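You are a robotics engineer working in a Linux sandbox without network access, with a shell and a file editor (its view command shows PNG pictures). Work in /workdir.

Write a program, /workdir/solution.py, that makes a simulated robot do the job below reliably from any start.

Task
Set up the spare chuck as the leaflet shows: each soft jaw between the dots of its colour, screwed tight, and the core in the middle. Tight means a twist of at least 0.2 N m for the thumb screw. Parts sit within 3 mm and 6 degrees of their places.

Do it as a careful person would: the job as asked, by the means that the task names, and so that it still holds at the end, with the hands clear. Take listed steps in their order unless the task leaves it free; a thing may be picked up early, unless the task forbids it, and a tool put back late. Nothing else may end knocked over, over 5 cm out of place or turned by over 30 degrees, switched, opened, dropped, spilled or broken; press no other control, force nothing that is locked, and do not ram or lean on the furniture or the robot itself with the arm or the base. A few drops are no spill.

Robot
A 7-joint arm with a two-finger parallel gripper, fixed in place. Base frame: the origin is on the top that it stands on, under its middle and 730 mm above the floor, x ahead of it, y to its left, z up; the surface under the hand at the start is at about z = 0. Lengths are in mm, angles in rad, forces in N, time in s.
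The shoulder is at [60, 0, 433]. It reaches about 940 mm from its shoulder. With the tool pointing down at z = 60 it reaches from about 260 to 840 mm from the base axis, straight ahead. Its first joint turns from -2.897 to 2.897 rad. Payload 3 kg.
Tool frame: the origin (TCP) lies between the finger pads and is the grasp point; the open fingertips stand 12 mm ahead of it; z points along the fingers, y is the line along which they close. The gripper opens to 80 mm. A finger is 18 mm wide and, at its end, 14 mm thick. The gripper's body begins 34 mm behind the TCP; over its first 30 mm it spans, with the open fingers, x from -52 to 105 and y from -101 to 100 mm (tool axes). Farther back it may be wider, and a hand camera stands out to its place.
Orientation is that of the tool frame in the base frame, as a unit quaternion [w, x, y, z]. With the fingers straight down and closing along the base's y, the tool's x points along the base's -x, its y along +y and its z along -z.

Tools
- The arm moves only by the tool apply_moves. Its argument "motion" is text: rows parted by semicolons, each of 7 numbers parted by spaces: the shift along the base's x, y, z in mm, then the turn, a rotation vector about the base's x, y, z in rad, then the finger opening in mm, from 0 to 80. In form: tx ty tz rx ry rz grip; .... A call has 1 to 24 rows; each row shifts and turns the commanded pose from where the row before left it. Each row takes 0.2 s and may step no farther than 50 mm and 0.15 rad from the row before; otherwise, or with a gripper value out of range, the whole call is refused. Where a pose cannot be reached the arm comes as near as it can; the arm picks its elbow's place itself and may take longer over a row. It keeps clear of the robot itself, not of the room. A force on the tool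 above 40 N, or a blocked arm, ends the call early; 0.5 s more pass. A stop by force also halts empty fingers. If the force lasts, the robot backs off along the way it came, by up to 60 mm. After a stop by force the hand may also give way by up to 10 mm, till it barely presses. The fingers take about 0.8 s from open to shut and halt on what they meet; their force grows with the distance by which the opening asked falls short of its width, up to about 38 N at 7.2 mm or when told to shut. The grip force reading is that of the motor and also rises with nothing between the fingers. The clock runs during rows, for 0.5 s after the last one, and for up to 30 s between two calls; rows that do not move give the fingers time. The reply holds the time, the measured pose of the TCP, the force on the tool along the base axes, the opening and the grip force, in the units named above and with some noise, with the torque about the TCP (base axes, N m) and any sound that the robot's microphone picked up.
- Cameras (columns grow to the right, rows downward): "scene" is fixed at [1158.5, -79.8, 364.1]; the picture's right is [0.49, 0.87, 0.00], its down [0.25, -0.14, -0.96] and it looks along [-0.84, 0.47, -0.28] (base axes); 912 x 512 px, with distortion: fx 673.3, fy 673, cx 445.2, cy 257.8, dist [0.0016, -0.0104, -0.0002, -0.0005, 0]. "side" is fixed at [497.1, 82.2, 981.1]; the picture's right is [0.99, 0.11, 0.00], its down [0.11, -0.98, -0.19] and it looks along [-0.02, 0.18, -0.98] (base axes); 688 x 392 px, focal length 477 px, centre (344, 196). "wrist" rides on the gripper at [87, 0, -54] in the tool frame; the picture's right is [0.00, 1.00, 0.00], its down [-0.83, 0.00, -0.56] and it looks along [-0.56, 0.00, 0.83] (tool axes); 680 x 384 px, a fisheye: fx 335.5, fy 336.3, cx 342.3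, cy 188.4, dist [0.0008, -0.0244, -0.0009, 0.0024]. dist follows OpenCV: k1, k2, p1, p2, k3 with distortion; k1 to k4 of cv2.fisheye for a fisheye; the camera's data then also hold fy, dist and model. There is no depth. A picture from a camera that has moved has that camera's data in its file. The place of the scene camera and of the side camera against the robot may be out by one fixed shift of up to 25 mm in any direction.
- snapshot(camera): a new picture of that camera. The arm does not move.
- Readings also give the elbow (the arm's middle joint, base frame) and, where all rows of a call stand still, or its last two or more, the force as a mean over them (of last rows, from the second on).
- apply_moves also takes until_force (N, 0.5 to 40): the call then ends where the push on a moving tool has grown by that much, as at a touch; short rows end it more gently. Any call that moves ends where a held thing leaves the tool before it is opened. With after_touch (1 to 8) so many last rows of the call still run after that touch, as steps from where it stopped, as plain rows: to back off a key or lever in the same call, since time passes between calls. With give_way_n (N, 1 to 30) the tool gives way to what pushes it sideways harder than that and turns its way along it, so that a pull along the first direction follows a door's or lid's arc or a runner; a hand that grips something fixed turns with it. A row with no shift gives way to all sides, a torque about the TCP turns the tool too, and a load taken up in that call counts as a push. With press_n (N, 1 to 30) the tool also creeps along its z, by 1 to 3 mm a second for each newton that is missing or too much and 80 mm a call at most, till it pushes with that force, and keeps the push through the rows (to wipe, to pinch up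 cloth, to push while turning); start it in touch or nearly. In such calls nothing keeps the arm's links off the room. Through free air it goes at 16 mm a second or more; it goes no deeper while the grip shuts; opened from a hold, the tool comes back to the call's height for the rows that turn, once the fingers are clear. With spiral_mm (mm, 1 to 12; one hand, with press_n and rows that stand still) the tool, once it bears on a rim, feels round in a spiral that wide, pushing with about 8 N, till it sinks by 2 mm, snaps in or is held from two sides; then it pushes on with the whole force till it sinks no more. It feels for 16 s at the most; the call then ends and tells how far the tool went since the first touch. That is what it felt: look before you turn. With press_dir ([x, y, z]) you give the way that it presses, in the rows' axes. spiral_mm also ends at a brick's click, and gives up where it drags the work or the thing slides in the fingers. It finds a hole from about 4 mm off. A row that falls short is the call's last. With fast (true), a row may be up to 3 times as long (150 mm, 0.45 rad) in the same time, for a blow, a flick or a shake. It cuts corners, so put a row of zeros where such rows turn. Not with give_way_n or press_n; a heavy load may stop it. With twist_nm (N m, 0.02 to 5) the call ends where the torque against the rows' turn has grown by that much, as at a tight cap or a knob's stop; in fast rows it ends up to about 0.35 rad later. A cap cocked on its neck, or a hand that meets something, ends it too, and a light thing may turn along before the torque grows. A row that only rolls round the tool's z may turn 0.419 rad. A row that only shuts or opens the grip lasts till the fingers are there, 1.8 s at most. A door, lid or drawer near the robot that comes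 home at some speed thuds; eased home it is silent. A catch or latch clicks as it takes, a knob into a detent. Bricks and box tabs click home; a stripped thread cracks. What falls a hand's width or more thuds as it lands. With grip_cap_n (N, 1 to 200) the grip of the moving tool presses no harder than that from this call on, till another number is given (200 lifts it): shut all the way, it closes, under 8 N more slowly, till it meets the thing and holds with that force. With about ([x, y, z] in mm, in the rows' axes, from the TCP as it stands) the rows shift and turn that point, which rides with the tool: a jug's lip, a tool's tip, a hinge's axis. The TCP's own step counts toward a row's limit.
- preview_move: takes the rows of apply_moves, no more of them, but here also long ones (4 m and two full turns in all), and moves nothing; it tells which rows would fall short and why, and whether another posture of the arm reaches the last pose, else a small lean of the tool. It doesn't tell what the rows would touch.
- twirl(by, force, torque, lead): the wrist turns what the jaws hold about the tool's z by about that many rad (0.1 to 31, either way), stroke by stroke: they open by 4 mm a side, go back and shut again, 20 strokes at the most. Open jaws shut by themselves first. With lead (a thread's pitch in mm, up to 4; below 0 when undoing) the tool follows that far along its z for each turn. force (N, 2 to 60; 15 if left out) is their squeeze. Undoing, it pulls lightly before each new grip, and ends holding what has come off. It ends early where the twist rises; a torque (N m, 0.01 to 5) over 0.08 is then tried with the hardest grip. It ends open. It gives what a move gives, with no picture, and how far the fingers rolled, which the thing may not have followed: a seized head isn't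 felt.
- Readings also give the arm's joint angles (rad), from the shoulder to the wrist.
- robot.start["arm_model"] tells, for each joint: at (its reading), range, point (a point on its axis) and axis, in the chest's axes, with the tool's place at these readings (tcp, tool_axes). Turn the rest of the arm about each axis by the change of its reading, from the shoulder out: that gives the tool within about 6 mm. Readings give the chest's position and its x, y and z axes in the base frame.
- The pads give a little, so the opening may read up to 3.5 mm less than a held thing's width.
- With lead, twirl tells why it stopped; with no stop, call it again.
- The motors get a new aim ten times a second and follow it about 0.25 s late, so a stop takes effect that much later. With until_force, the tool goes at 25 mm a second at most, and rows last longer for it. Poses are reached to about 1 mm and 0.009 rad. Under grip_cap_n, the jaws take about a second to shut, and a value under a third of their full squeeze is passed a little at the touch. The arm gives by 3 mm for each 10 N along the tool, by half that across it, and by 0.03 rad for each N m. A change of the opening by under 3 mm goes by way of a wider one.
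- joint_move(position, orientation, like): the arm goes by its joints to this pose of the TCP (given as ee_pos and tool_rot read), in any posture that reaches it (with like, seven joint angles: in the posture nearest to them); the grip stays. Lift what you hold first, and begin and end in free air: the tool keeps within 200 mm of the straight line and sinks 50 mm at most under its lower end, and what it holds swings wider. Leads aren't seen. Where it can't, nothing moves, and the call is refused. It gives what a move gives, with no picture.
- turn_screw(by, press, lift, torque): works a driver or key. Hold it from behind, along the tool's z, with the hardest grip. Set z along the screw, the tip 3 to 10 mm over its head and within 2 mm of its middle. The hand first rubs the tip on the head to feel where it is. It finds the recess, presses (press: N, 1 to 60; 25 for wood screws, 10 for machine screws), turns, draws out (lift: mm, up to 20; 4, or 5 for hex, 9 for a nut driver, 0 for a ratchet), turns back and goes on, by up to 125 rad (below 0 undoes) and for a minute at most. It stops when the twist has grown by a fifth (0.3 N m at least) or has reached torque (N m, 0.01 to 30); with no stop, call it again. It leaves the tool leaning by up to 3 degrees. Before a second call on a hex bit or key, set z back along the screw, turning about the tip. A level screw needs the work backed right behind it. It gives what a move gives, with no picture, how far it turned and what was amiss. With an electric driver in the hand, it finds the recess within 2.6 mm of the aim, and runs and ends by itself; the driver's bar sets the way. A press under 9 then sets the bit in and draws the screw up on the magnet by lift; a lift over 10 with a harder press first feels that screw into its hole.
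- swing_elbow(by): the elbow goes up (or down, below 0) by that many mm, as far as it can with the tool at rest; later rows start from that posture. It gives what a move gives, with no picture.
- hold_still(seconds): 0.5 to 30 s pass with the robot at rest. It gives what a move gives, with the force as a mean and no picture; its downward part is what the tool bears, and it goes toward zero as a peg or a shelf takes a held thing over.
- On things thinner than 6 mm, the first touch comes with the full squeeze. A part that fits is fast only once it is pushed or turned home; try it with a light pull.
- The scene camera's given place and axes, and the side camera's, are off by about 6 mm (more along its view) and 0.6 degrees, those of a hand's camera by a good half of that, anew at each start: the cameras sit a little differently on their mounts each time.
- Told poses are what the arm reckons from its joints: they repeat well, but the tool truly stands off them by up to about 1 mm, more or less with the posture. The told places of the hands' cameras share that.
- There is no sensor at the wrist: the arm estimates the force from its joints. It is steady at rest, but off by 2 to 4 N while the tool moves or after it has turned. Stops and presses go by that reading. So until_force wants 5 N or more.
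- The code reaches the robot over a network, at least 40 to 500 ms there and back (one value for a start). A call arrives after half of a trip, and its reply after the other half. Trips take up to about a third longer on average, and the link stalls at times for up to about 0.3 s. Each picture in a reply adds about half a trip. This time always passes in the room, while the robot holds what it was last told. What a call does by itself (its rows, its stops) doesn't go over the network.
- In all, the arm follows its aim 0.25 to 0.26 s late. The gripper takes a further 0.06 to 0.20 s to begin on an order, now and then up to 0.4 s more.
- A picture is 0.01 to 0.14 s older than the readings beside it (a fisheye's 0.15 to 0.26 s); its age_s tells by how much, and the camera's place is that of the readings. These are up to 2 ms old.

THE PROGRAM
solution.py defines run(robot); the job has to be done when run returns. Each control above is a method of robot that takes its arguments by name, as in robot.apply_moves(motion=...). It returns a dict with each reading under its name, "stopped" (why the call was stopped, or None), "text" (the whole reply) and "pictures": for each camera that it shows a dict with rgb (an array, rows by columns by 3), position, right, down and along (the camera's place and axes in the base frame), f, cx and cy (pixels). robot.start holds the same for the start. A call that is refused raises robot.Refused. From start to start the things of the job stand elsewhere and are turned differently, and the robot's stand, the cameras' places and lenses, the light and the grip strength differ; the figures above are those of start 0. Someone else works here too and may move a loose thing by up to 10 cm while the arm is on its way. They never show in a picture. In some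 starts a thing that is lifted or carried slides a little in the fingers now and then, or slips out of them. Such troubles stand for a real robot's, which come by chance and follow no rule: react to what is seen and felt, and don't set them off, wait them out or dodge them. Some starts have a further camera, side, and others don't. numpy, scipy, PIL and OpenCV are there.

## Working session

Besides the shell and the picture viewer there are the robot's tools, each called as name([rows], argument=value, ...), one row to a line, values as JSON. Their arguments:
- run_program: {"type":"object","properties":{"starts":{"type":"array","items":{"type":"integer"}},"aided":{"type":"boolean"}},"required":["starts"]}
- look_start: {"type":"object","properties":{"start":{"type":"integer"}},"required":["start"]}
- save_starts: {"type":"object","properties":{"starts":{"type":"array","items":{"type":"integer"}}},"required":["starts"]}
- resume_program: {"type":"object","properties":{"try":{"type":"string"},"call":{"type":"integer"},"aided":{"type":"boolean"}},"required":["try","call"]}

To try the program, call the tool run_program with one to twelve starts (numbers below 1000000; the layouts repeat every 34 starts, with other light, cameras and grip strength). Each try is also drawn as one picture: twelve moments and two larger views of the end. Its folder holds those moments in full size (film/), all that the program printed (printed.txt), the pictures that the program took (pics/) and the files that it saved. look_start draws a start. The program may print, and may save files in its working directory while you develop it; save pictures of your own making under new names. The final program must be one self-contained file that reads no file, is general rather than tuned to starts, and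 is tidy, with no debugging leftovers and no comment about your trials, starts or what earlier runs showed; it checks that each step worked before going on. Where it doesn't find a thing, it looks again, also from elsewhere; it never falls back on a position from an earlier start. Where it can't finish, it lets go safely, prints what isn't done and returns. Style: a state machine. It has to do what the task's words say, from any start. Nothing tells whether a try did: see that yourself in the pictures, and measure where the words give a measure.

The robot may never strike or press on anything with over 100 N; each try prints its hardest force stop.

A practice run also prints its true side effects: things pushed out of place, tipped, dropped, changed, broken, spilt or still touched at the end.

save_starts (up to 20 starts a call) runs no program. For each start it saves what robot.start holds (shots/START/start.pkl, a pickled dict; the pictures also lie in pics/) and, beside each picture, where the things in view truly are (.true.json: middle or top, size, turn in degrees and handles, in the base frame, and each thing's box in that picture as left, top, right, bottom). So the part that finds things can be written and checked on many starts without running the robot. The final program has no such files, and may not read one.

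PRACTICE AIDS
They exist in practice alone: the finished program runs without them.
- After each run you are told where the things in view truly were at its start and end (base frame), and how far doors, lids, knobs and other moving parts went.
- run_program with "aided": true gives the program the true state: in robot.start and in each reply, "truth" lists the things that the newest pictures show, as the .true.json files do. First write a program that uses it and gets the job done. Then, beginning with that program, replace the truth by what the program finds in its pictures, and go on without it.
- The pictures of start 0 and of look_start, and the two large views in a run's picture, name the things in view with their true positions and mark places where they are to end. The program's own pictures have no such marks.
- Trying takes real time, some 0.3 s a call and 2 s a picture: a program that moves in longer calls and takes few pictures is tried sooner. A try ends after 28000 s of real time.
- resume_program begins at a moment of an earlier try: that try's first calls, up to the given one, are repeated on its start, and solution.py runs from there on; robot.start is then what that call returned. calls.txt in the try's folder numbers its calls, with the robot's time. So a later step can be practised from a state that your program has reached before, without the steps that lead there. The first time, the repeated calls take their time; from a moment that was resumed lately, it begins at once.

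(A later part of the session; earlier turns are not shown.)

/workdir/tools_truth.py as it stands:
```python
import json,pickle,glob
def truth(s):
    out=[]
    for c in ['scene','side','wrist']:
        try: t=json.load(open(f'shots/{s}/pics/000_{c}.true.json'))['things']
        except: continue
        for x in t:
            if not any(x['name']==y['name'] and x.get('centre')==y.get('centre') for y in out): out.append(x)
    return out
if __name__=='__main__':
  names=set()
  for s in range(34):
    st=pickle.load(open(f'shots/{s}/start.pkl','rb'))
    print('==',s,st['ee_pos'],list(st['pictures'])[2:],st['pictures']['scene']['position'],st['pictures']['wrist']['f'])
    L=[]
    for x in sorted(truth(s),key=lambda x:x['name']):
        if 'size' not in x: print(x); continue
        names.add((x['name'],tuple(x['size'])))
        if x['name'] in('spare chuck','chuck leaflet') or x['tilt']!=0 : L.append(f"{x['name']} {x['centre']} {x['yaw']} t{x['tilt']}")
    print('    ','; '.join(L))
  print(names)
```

View /workdir/pics/side_0.png

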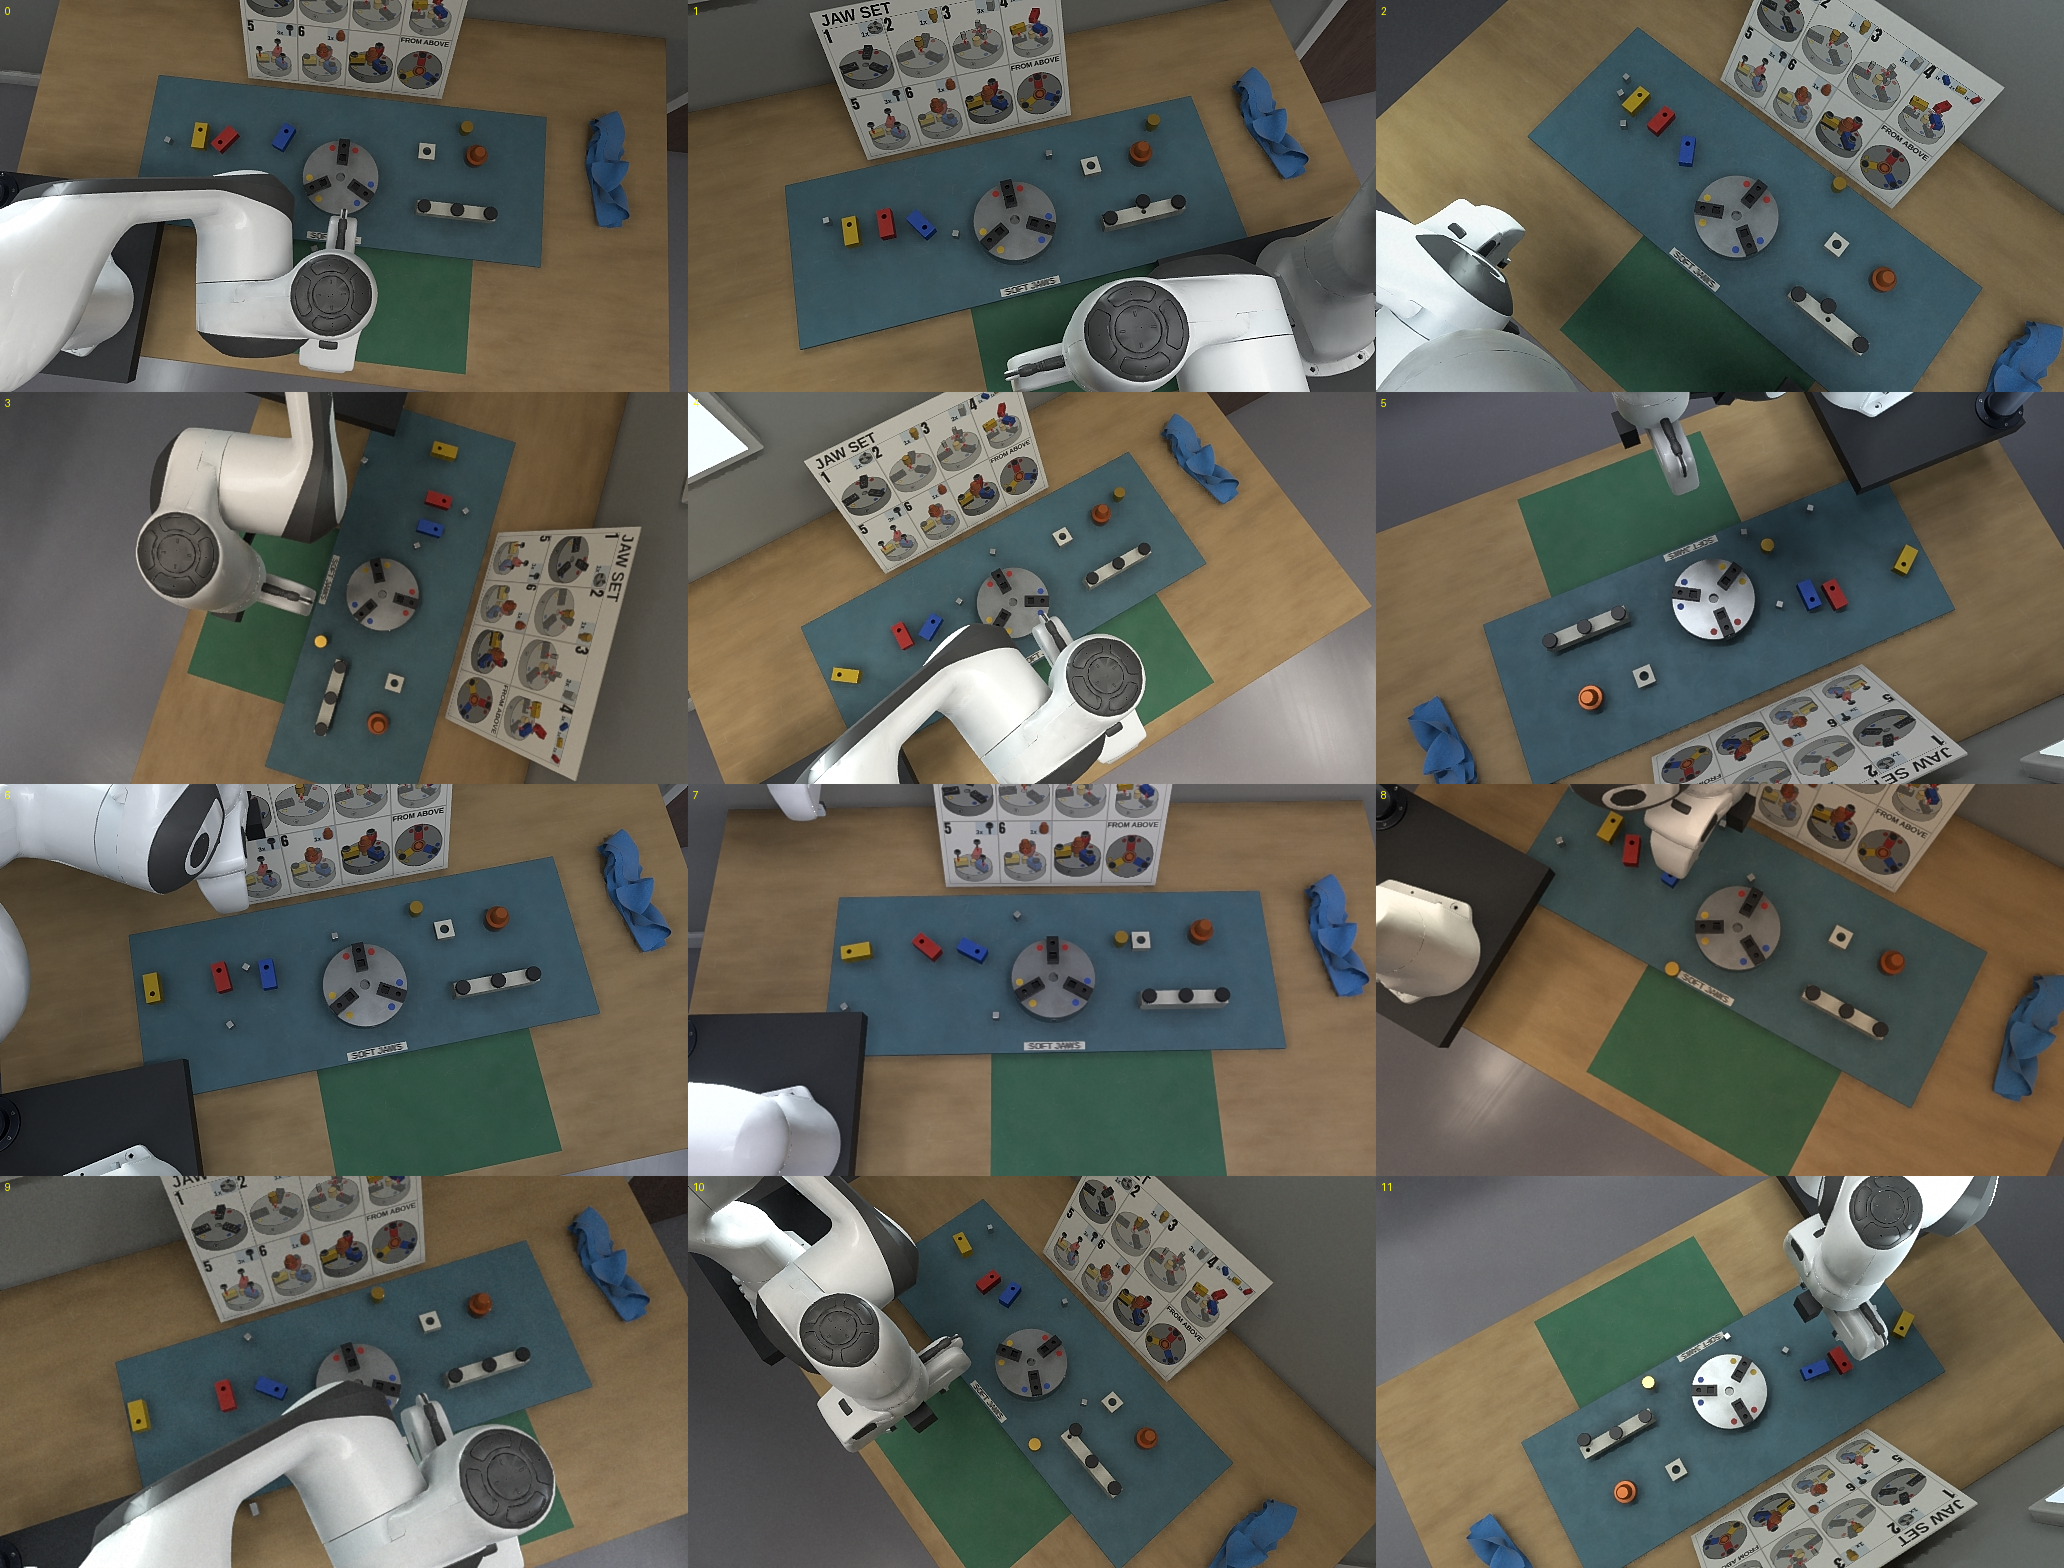

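View /workdir/pics/side_1.png

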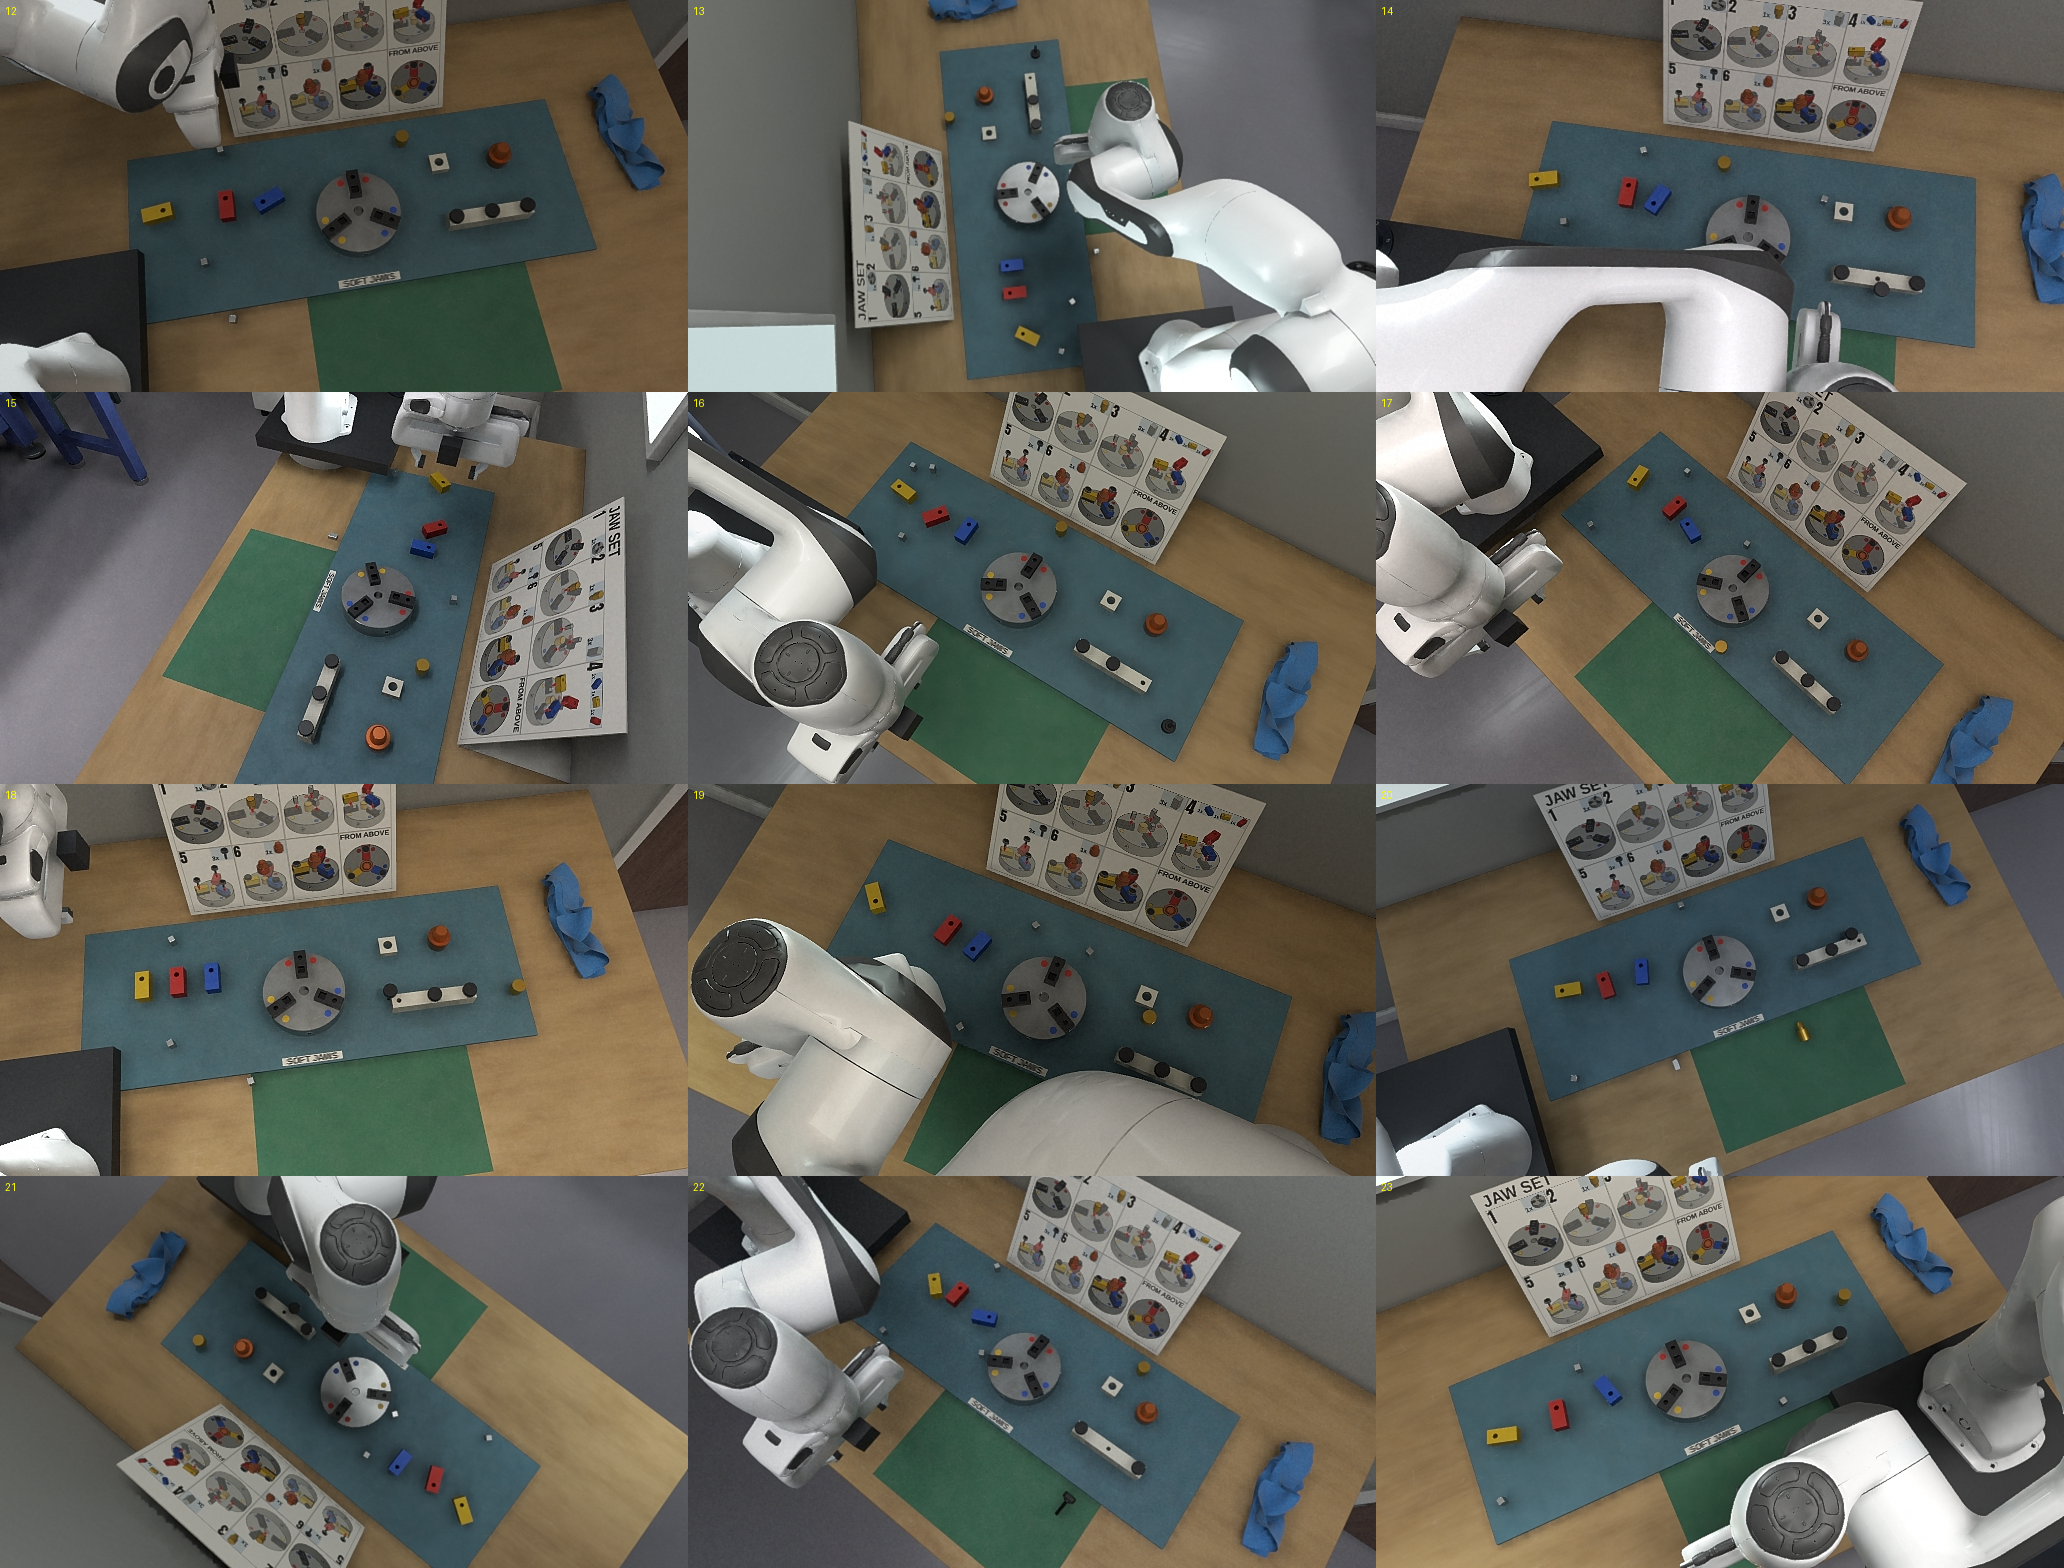

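View /workdir/pics/side_2.png

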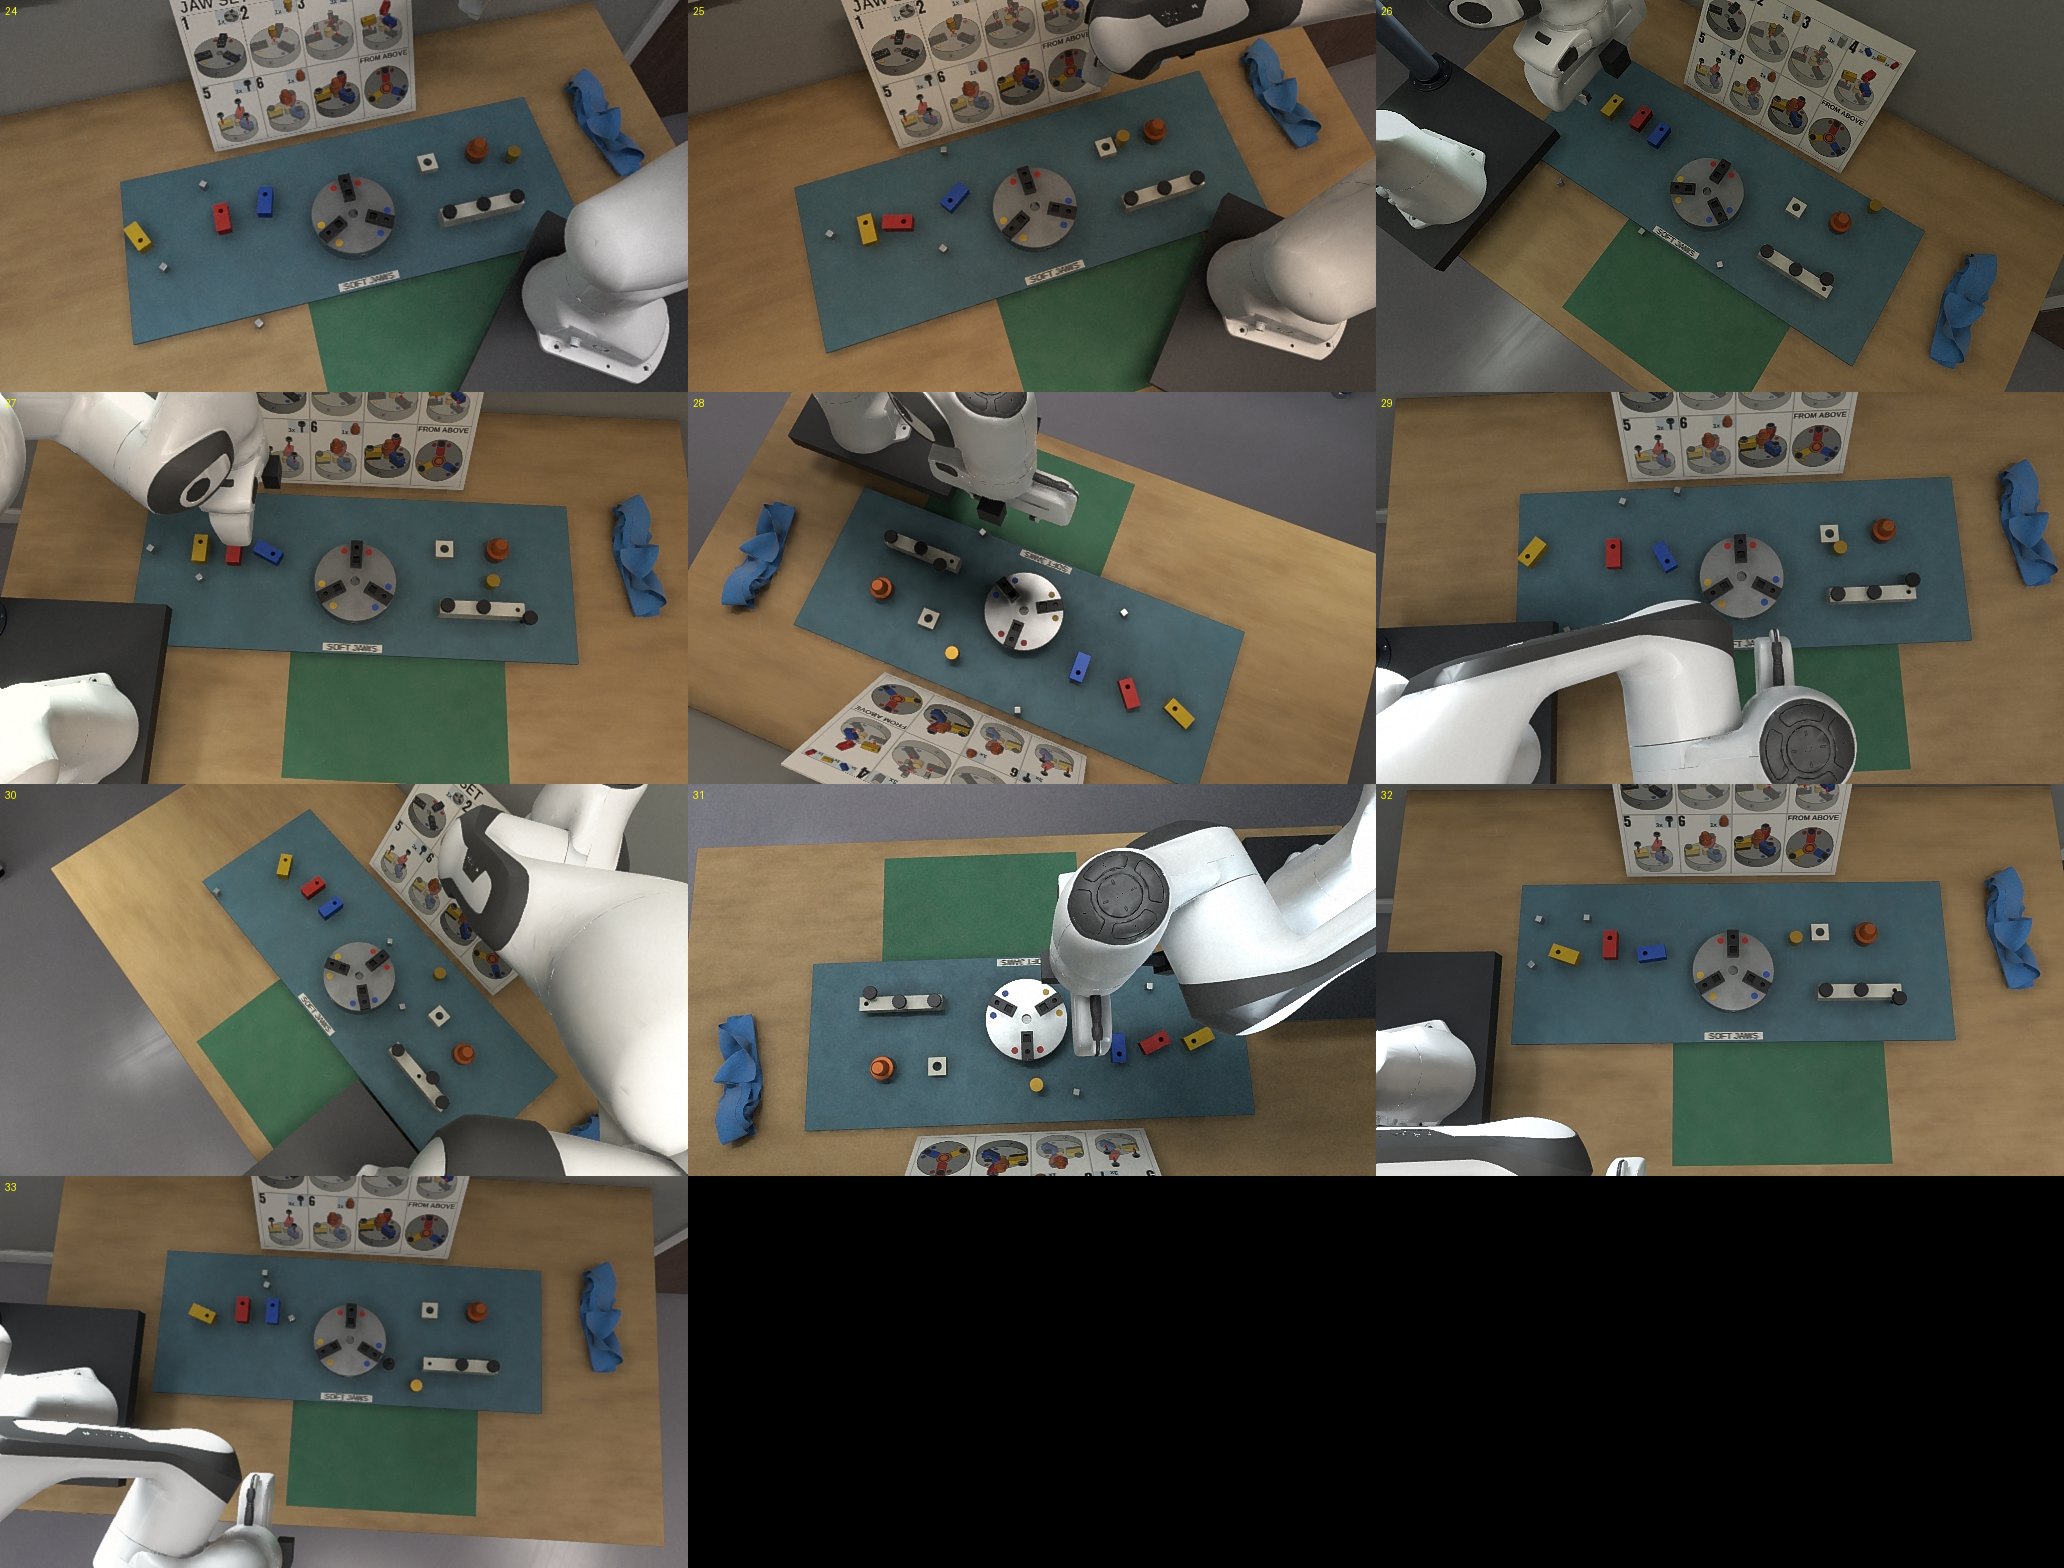

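```bash
cd /workdir; cat > tab.py <<'E'
from tools_truth import *
import numpy as np
known={2:([380,-290],180),7:([470,290],0),17:None,20:None,32:None}
for s in range(34):
    T=truth(s)
    ch=[x for x in T if x['name']=='spare chuck']
    if ch: c=np.array(ch[0]['centre'][:2]); yaw=ch[0]['yaw']
    else:
        b=[x for x in T if x['name']=='chuck kit board']
        print(s,'no chuck',b and b[0]['centre'],[ (x['centre'],x['yaw']) for x in T if x['name']=='thumb screw']); 
        if not known[s]: continue
        c=np.array(known[s][0]);yaw=known[s][1]
    a=np.radians(yaw);R=np.array([[np.cos(a),np.sin(a)],[-np.sin(a),np.cos(a)]])
    f=lambda p:tuple(int(round(v)) for v in R@(np.array(p[:2])-c))
    L=[]
    for x in sorted(T,key=lambda x:x['name']):
        if x['name'] in('spare chuck','chuck kit board','lens cloth','chuck leaflet'):continue
        n={'round mould core':'C','depth stop':'D','tenon block':'T','thumb screw':'S','red soft jaw':'r','blue soft jaw':'b','yellow soft jaw':'y'}[x['name']]
        p=f(x['centre'])
        if n=='S' and p[1]==-40 : continue
        L.append(f"{n}{p[0]},{p[1]}"+(f"t{x['tilt']}" if x['tilt'] else '')+(f"[r{np.hypot(x['centre'][0]-60,x['centre'][1]):.0f}]" if not 300<np.hypot(x['centre'][0]-60,x['centre'][1])<740 else ''))
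    print(s,'base',f([60,0]),int(-yaw),' '.join(L))
E
python3 tab.py; cat shots/22/pics/000_side.true.json | python3 -c "
import json,sys
for t in json.load(sys.stdin)['things']:
    if t.get('tilt',0)>0: print(t)"
```

```text
0 base (-410, -290) 0 b-127,76 D244,134[r779] r-248,57 C270,80[r774] T-36,-145 T-365,42 T-176,-152t90[r272] y-300,58
1 base (430, -230) 90 b-171,41 D312,136 r-235,58 C270,80 T97,124 T-112,7 T-342,90[r836] S237,-24[r282] y-300,58[r785]
2 no chuck [] [([210.0, -250.0, 33.0], -180.0), ([159.0, -267.0, 33.0], 81.0), ([80.0, -250.0, 33.0], -180.0)]
2 base (320, -290) -180 b-156,43 D106,168 r-235,58 C270,80 T-349,83[r766] T-286,6 T-334,50 S221,-23[r285] y-300,58
3 base (-410, -290) 0 b-170,58 D132,-94 r-235,58 C259,69[r759] T-272,-122[r217] T-229,121 T-125,42 y-345,40
4 base (-410, -290) 0 b-175,45 D328,99[r834] r-235,58 C270,80[r774] T-97,64 T19,126 T-397,-63[r227] y-371,42
5 base (-410, -290) 0 b-170,58 D-133,-56 r-215,77 C270,80[r774] T-106,-103 T-111,54 T-245,-98[r253] y-368,68
6 base (-410, -290) 0 b-170,58 D123,125 r-255,69 C270,80[r774] T-252,-21 T-207,79 T-35,106 y-381,73
7 no chuck [] [([640.0, 250.0, 33.0], 0.0), ([705.0, 250.0, 33.0], 0.0), ([770.0, 250.0, 33.0], 0.0)]
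7 base (-410, -290) 0 b-150,65 D129,77 r-236,73 C284,93[r793] T-105,-64 T-65,136 T-381,-43[r249] y-368,65
8 base (-410, -290) 0 b-154,43 D-65,-120 r-243,39 C270,80[r774] T-120,165 T-25,99 T-369,-10[r283] y-300,58
9 base (-410, -290) 0 b-152,46 D90,156 r-235,58 C270,80[r774] T-240,-151t90[r220] T-167,154 T-197,-27 y-394,70
10 base (-410, -290) 0 b-163,72 D138,-104 r-219,53 C270,80[r774] T133,34 T-69,154 T-330,144 S168,-24t1 y-335,67
11 base (-410, -290) 0 b-177,49 D132,-98 r-235,58 C276,67[r773] T-357,-1[r294] T-57,-105 T-147,-18 S295,-59t5[r742] y-391,60
12 base (-460, -240) 0 b-157,57 D108,135 r-235,58 C285,74[r808] T-283,-42[r266] T-237,173 T-244,-148[r235] y-361,63
13 base (-410, -290) 0 b-170,58 D217,174[r780] r-235,58 C270,80[r774] T-159,-149[r288] T-380,-34[r258] T-271,-74[r257] S380,-64t180[r822] y-337,40
14 base (-410, -290) 0 b-177,53 D-63,136 r-235,58 C270,80[r774] T132,98 T-222,146 T-341,-15[r284] S240,-58t4 y-398,60
15 base (-410, -290) 0 b-170,58 D120,122 r-237,71 C270,80[r774] T-396,-68[r222] T-150,-153t90[r294] T-57,150 y-395,49
16 base (-410, -290) 0 b-170,58 D4,162 r-247,52 C270,80[r774] T-324,149 T-279,-25[r296] T-364,130 S380,-80t180[r817] y-342,66
17 no chuck [] [([740.0, 150.0, 33.0], 0.0), ([805.0, 150.0, 33.0], 0.0), ([870.0, 150.0, 33.0], 0.0)]
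18 base (-410, -290) 0 b-170,58 D393,-42[r840] r-235,58 C270,80[r774] T-113,-146 T-244,147 T-251,-60[r280] S156,-23t2 y-300,58
19 base (287, -247) 135 b-155,49 D185,40 r-220,56 C269,80 T-120,-104 T42,119 T-70,128 y-377,62
20 no chuck [] [([740.0, 150.0, 33.0], 0.0), ([805.0, 150.0, 33.0], 0.0), ([857.0, 167.0, 33.0], -67.0)]
21 base (430, -230) 90 b-170,58 D341,127 r-250,40 C255,79 T-97,-17 T-103,91 T-288,-104 S221,-58t5[r271] y-336,53[r817]
22 base (-510, -90) 0 b-147,47 D201,146[r749] r-235,58 C257,71[r784] T-305,-111[r206] T-97,-24 T-207,169 S225,-174t76 y-289,45[r259]
23 base (430, -230) 90 b-142,48 D351,30[r272] r-242,41 C251,83 T148,-109 T-178,114 T-384,-65[r831] y-347,45[r824]
24 base (287, -247) 135 b-152,73 D332,52 r-235,59 C269,80 T-350,-11 T-261,135 T-204,-147 y-390,57[r742]
25 base (287, -247) 135 b-134,71 D202,83 r-245,54 C269,80 T-129,168 T-180,-18 T-368,71 y-301,59
26 base (-410, -290) 0 b-170,58 D304,165[r847] r-229,69 C262,99[r776] T104,-109 T-70,-140 T-286,-149[r188] S294,-23t1[r753] y-300,58
27 base (-410, -290) 0 b-169,57 D256,13 r-235,58 C270,80[r774] T-396,54 T-295,0 T-239,108 S317,-56t5[r764] y-300,58
28 base (430, -230) 90 b-139,58 D96,125 r-242,69 C279,60 T141,-123 T-182,-73 T-58,176 S186,-24 y-341,69[r827]
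29 base (-410, -290) 0 b-140,48 D183,47 r-235,58 C270,80[r774] T-319,-82[r227] T-113,177 T-217,159 S306,-22t5[r765] y-385,67
30 base (380, -230) 90 b-170,58 D103,137 r-235,58 C260,63 T106,32 T-365,-119[r753] T-23,108 S254,-23t1[r242] y-320,41[r751]
31 base (-510, -190) 0 b-170,58 D-14,120 r-239,51 C270,80[r825] T-168,-104 T-87,136 T-238,-57 S290,-58t3[r811] y-322,46
32 no chuck [] [([740.0, 150.0, 33.0], 0.0), ([805.0, 150.0, 33.0], 0.0), ([874.0, 133.0, 33.0], 19.0)]
33 base (-510, -190) 0 b-170,58 D143,-88 r-235,58 C270,80[r825] T-187,116 T-193,143 T-128,45 S87,-42t180 y-320,43
{'name': 'thumb screw', 'centre': [795.0, -84.0, 9.0], 'size': [25.0, 25.0, 48.0], 'yaw': -7.0, 'tilt': 76, 'foot_top_z': [-11.0, 29.0], 'box': [366, 315, 388, 340]}
```

```bash
cd /workdir; cat > solution.py <<'E'
import numpy as np, pickle
from scipy.spatial.transform import Rotation as Rot
def q2R(q): return Rot.from_quat([q[1],q[2],q[3],q[0]]).as_matrix()
def toolR(yaw,pitch=0):
    # yaw: direction the camera looks toward (tool -x); pitch about tool y
    R0=np.array([[-1,0,0],[0,1,0],[0,0,-1.]])
    return Rot.from_euler('z',yaw).as_matrix()@R0@Rot.from_euler('y',pitch).as_matrix()
class A:
    def __init__(s,r): s.r=r; s.last=r.start; s.p=np.array(r.start['ee_pos']); s.R=q2R(r.start['tool_rot']); s.g=80; s.n=0
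    def go(s,p,R):
        p=np.array(p,float); rv=Rot.from_matrix(R@s.R.T).as_rotvec(); d=p-s.p
        n=int(max(np.linalg.norm(d)/45,np.linalg.norm(rv)/0.14))+1
        rows=[' '.join('%.5f'%v for v in list(d/n)+list(rv/n)+[s.g])]*n
        for i in range(0,n,24):
            s.last=s.r.apply_moves(motion=';'.join(rows[i:i+24]))
        s.p=p;s.R=R
        print(p,s.last['text'],list(s.last['pictures']),list(s.last))
    def snap(s):
        s.r.hold_still(seconds=0.5)
        o=s.r.snapshot(camera='wrist'); pickle.dump(o,open(f'snap{s.n}.pkl','wb')); s.n+=1
        print('SNAP',o['text'],list(o))
def run(robot):
    a=A(robot)
    def look(t,d,yaw,pitch):
        R=toolR(yaw,pitch); along=R@np.array([-.56,0,.83])
        a.go(np.array(t)-d*along-R@np.array([87,0,-54.]),R); a.snap()
    look([470,290,50],260,0,0.3)
    look([470,290,50],150,0,0.59)
    look([470,290,50],180,1.2,0)
    look([260,340,20],200,1.2,0.3)
    look([700,330,20],200,0.5,0)
    look([470,560,130],260,1.57,-0.2)
    print(robot.preview_move(motion='600 0 0 0 0 0 80'))
E
```

```text
(no output)
```

run_program(starts=[0], aided=true)

```text
start 0: the program ran to its end; ended at 22 s after 19 calls; force stops 0; side effects: none; picture: runs/003_start0/film.png
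truly, at the start (base frame, mm): depth stop middle [714.0, 424.0, 28.0], turned 119.0 degrees; tenon block middle [434.0, 145.0, 11.0], turned -151.0 degrees; red soft jaw middle [222.0, 347.0, 20.0], turned -126.0 degrees; tenon block middle [105.0, 332.0, 19.0], turned -16.0 degrees; yellow soft jaw middle [170.0, 348.0, 20.0], turned 90.0 degrees; tenon block middle [294.0, 138.0, 6.0], turned -10.0 degrees; blue soft jaw middle [343.0, 366.0, 20.0], turned 67.0 degrees; round mould core middle [740.0, 370.0, 35.0], turned 0.0 degrees; thumb screw middle [640.0, 250.0, 33.0], turned 0.0 degrees; thumb screw middle [705.0, 250.0, 33.0], turned 0.0 degrees; thumb screw middle [770.0, 250.0, 33.0], turned 0.0 degrees; spare chuck middle [470.0, 290.0, 35.0], turned 0.0 degrees; chuck kit board middle [470.0, 320.0, 21.0], turned 0.0 degrees
truly, at the end (base frame, mm): depth stop middle [714.0, 424.0, 28.0], turned 119.0 degrees; tenon block middle [434.0, 145.0, 11.0], turned -151.0 degrees; red soft jaw middle [222.0, 347.0, 20.0], turned -126.0 degrees; tenon block middle [105.0, 332.0, 19.0], turned -16.0 degrees; yellow soft jaw middle [170.0, 348.0, 20.0], turned 90.0 degrees; tenon block middle [294.0, 138.0, 6.0], turned -10.0 degrees; blue soft jaw middle [343.0, 366.0, 20.0], turned 67.0 degrees; round mould core middle [740.0, 370.0, 35.0], turned 0.0 degrees; thumb screw middle [640.0, 250.0, 33.0], turned 0.0 degrees; thumb screw middle [705.0, 250.0, 33.0], turned 0.0 degrees; thumb screw middle [770.0, 250.0, 33.0], turned 0.0 degrees; chuck leaflet middle [455.0, 592.0, 133.0], turned 0.0 degrees; spare chuck middle [470.0, 290.0, 35.0], turned 0.0 degrees; chuck kit board middle [470.0, 320.0, 21.0], turned 0.0 degrees
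'tool_rot', 'force', 'torque', 'width', 'grasp_force', 'joint angles', 'elbow', "joints allow a turn about the tool's z of", 'chest position', 'chest axes', 'truth', 'pictures']
SNAP taken ['stopped', 'text', 'taken', 'truth', 'pictures']
{'stopped': None, 'text': 'would fall short: row 1 (row 1: the arm is stretched; short by 328.0 mm and 0.0 rad; no clear posture reaches the last pose from here)', 'would fall short': 'row 1 (row 1: the arm is stretched; short by 328.0 mm and 0.0 rad; no clear posture reaches the last pose from here)', 'truth': [{'name': 'depth stop', 'centre': [714.0, 424.0, 28.0], 'size': [25.0, 25.0, 40.0], 'yaw': 119.0, 'tilt': 0, 'foot_top_z': [8.0, 48.0]}, {'name': 'tenon block', 'centre': [434.0, 145.0, 11.0], 'size': [12.0, 12.0, 22.0], 'yaw': -151.0, 'tilt': 0, 'foot_top_z': [0.0, 22.0]}, {'name': 'red soft jaw', 'centre': [222.0, 347.0, 20.0], 'size': [54.0, 26.0, 24.0], 'yaw': -126.0, 'tilt': 0, 'foot_top_z': [8.0, 32.0]}, {'name': 'tenon block', 'centre': [105.0, 332.0, 19.0], 'size': [12.0, 12.0, 22.0], 'yaw': -16.0, 'tilt': 0, 'foot_top_z': [8.0, 30.0]}, {'name': 'yellow soft jaw', 'centre': [170.0, 348.0, 20.0], 'size': [54.0, 26.0, 24.0], 'yaw': 90.0, 'tilt': 0, 'foot_top_z': [8.0, 32.0]}, {'name': 'tenon block', 'centre': [294.0, 138.0, 6.0], 'size': [12.0, 12.0, 22.0], 'yaw': -10.0, 'tilt': 90, 'foot_top_z': [0.0, 12.0]}, {'name': 'blue soft jaw', 'centre': [343.0, 366.0, 20.0], 'size': [54.0, 26.0, 24.0], 'yaw': 67.0, 'tilt': 0, 'foot_top_z': [8.0, 32.0]}, {'name': 'round mould core', 'centre': [740.0, 370.0, 35.0], 'size': [43.0, 43.0, 53.0], 'yaw': 0.0, 'tilt': 0, 'foot_top_z': [8.0, 61.0]}, {'name': 'thumb screw', 'centre': [640.0, 250.0, 33.0], 'size': [25.0, 25.0, 48.0], 'yaw': 0.0, 'tilt': 0, 'foot_top_z': [9.0, 57.0]}, {'name':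 'thumb screw', 'centre': [705.0, 250.0, 33.0], 'size': [25.0, 25.0, 48.0], 'yaw': 0.0, 'tilt': 0, 'foot_top_z': [9.0, 57.0]}, {'name': 'thumb screw', 'centre': [770.0, 250.0, 33.0], 'size': [25.0, 25.0, 48.0], 'yaw': 0.0, 'tilt': 0, 'foot_top_z': [9.0, 57.0]}, {'name': 'chuck leaflet', 'centre': [455.0, 592.0, 133.0], 'size': [420.0, 193.0, 265.0], 'yaw': 0.0, 'tilt': 0, 'foot_top_z': [0.0, 265.0]}, {'name': 'spare chuck', 'centre': [470.0, 290.0, 35.0], 'size': [152.0, 152.0, 54.0], 'yaw': 0.0, 'tilt': 0, 'foot_top_z': [8.0, 62.0]}, {'name': 'chuck kit board', 'centre': [470.0, 320.0, 21.0], 'size': [840.0, 320.0, 42.0], 'yaw': 0.0, 'tilt': 0, 'foot_top_z': [0.0, 42.0]}], 'pictures': {}}
```

```bash
cd /workdir; ls -R runs/003_start0 | head -70; head -40 runs/003_start0/printed.txt | cut -c1-400; cat runs/003_start0/calls.txt | cut -c1-150
```

```text
runs/003_start0:
calls.txt
film
film.png
pics
printed.txt
snap0.pkl
snap1.pkl
snap2.pkl
snap3.pkl
snap4.pkl
snap5.pkl
solution.py

runs/003_start0/film:
00_0s.png
01_0s.png
02_6s.png
03_6s.png
04_6s.png
05_11s.png
06_11s.png
07_17s.png
08_17s.png
09_17s.png
10_22s.png
11_22s.png

runs/003_start0/pics:
000_scene.json
000_scene.png
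000_side.json
000_side.png
000_wrist.json
000_wrist.png
003_wrist.json
003_wrist.png
007_wrist.json
007_wrist.png
011_wrist.json
011_wrist.png
014_wrist.json
014_wrist.png
018_wrist.json
018_wrist.png
021_wrist.json
021_wrist.png
[461.83245118 290.         221.89092805] time: 2.5
ee_pos: [461.6, 289.1, 221.9]
tool_rot: [-0.151, 0.0, 0.988, 0.0]
force: [0.6, -1.1, 0.7]
torque: [0.2, 0.12, -0.08]
width: 80.2
grasp_force: 0.0
joint angles: [0.335, 0.314, 0.244, 2.225, 0.117, 0.871, 0.49]
elbow: [216.8, 75.9, 709.1]
joints allow a turn about the tool's z of: [1.745, -4.887]
chest position: [-0.2, -0.1, 433.0]
chest axes: [[1.0, 0.0, 0.0], [0.0, 1.0, 0.0], [0.0, 0.0, 1.0]] [] ['stopped', 'text', 'time', 'ee_pos', 'tool_rot', 'force', 'torque', 'width', 'grasp_force', 'joint angles', 'elbow', "joints allow a turn about the tool's z of", 'chest position', 'chest axes', 'truth', 'pictures']
SNAP taken ['stopped', 'text', 'taken', 'truth', 'pictures']
[511.71627415 290.         106.91223481] time: 5.6
ee_pos: [511.3, 290.7, 107.5]
tool_rot: [-0.289, -0.001, 0.957, 0.001]
force: [1.6, -1.4, 0.6]
torque: [0.03, 0.05, -0.17]
width: 80.2
grasp_force: 0.2
joint angles: [0.295, 0.791, 0.213, 1.784, 0.124, 1.108, 0.398]
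elbow: [324.0, 98.1, 598.0]
joints allow a turn about the tool's z of: [1.92, -4.712]
chest position: [-0.2, -0.1, 433.0]
chest axes: [[1.0, 0.0, 0.0], [0.0, 1.0, 0.0], [0.0, 0.0, 1.0]] [] ['stopped', 'text', 'time', 'ee_pos', 'tool_rot', 'force', 'torque', 'width', 'grasp_force', 'joint angles', 'elbow', "joints allow a turn about the tool's z of", 'chest position', 'chest axes', 'truth', 'pictures']
SNAP taken ['stopped', 'text', 'taken', 'truth', 'pictures']
[464.99946299 277.13786061 145.4       ] time: 10.1
ee_pos: [464.5, 276.9, 144.7]
tool_rot: [-0.002, -0.563, 0.826, -0.001]
force: [0.4, 1.4, -0.3]
torque: [-0.09, 0.48, -0.08]
width: 80.2
grasp_force: 0.1
joint angles: [0.26, 0.435, 0.288, 2.393, -0.361, 0.354, -0.335]
elbow: [252.1, 74.9, 686.1]
joints allow a turn about the tool's z of: [3.491, -3.84]
chest position: [-0.2, -0.1, 433.0]
chest axes: [[1.0, 0.0, 0.0], [0.0, 1.0, 0.0], [0.0, 0.0, 1.0]] [] ['stopped', 'text', 'time', 'ee_pos', 'tool_rot', 'force', 'torque', 'width', 'grasp_force', 'joint angles', 'elbow', "joints allow a turn about the tool's z of", 'chest position', 'chest axes', 'truth', 'pictures']
SNAP taken ['stopped', 'text', 'taken', 'truth', 'pictures']
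[263.33907269 348.58860123 134.38569195] time: 12.9
1 2.5 s apply_moves
2 3.6 s hold_still
3 3.6 s snapshot
4 5.6 s apply_moves
5 6.7 s hold_still
6 6.8 s snapshot
7 10.1 s apply_moves
8 11.2 s hold_still
9 11.3 s snapshot
10 12.9 s apply_moves
11 13.9 s hold_still
12 14.0 s snapshot
13 17.4 s apply_moves
14 18.4 s hold_still
15 18.5 s snapshot
16 20.7 s apply_moves
17 21.8 s hold_still
18 21.9 s snapshot
19 22.0 s preview_move
```

```bash
cd /workdir; cat > mont.py <<'E'
import sys
from PIL import Image,ImageDraw
def mont(files,out,cols=2,scale=1.5,crop=None):
    ims=[Image.open(f).convert('RGB') for f in files]
    if crop: ims=[i.crop(crop) for i in ims]
    w,h=[int(v*scale) for v in ims[0].size]
    W=Image.new('RGB',(w*cols,h*((len(ims)+cols-1)//cols)))
    for i,(im,f) in enumerate(zip(ims,files)):
        im=im.resize((w,h),Image.BICUBIC); ImageDraw.Draw(im).text((3,3),f.split('/')[-1],fill=(255,255,0))
        W.paste(im,((i%cols)*w,(i//cols)*h))
    W.save(out)
if __name__=='__main__':
    mont(sys.argv[4:],sys.argv[1],int(sys.argv[2]),float(sys.argv[3]))
E
python3 mont.py pics/m.png 2 1.5 runs/003_start0/pics/0{03,07,11,14,18,21}_wrist.png
```

```text
(no output)
```

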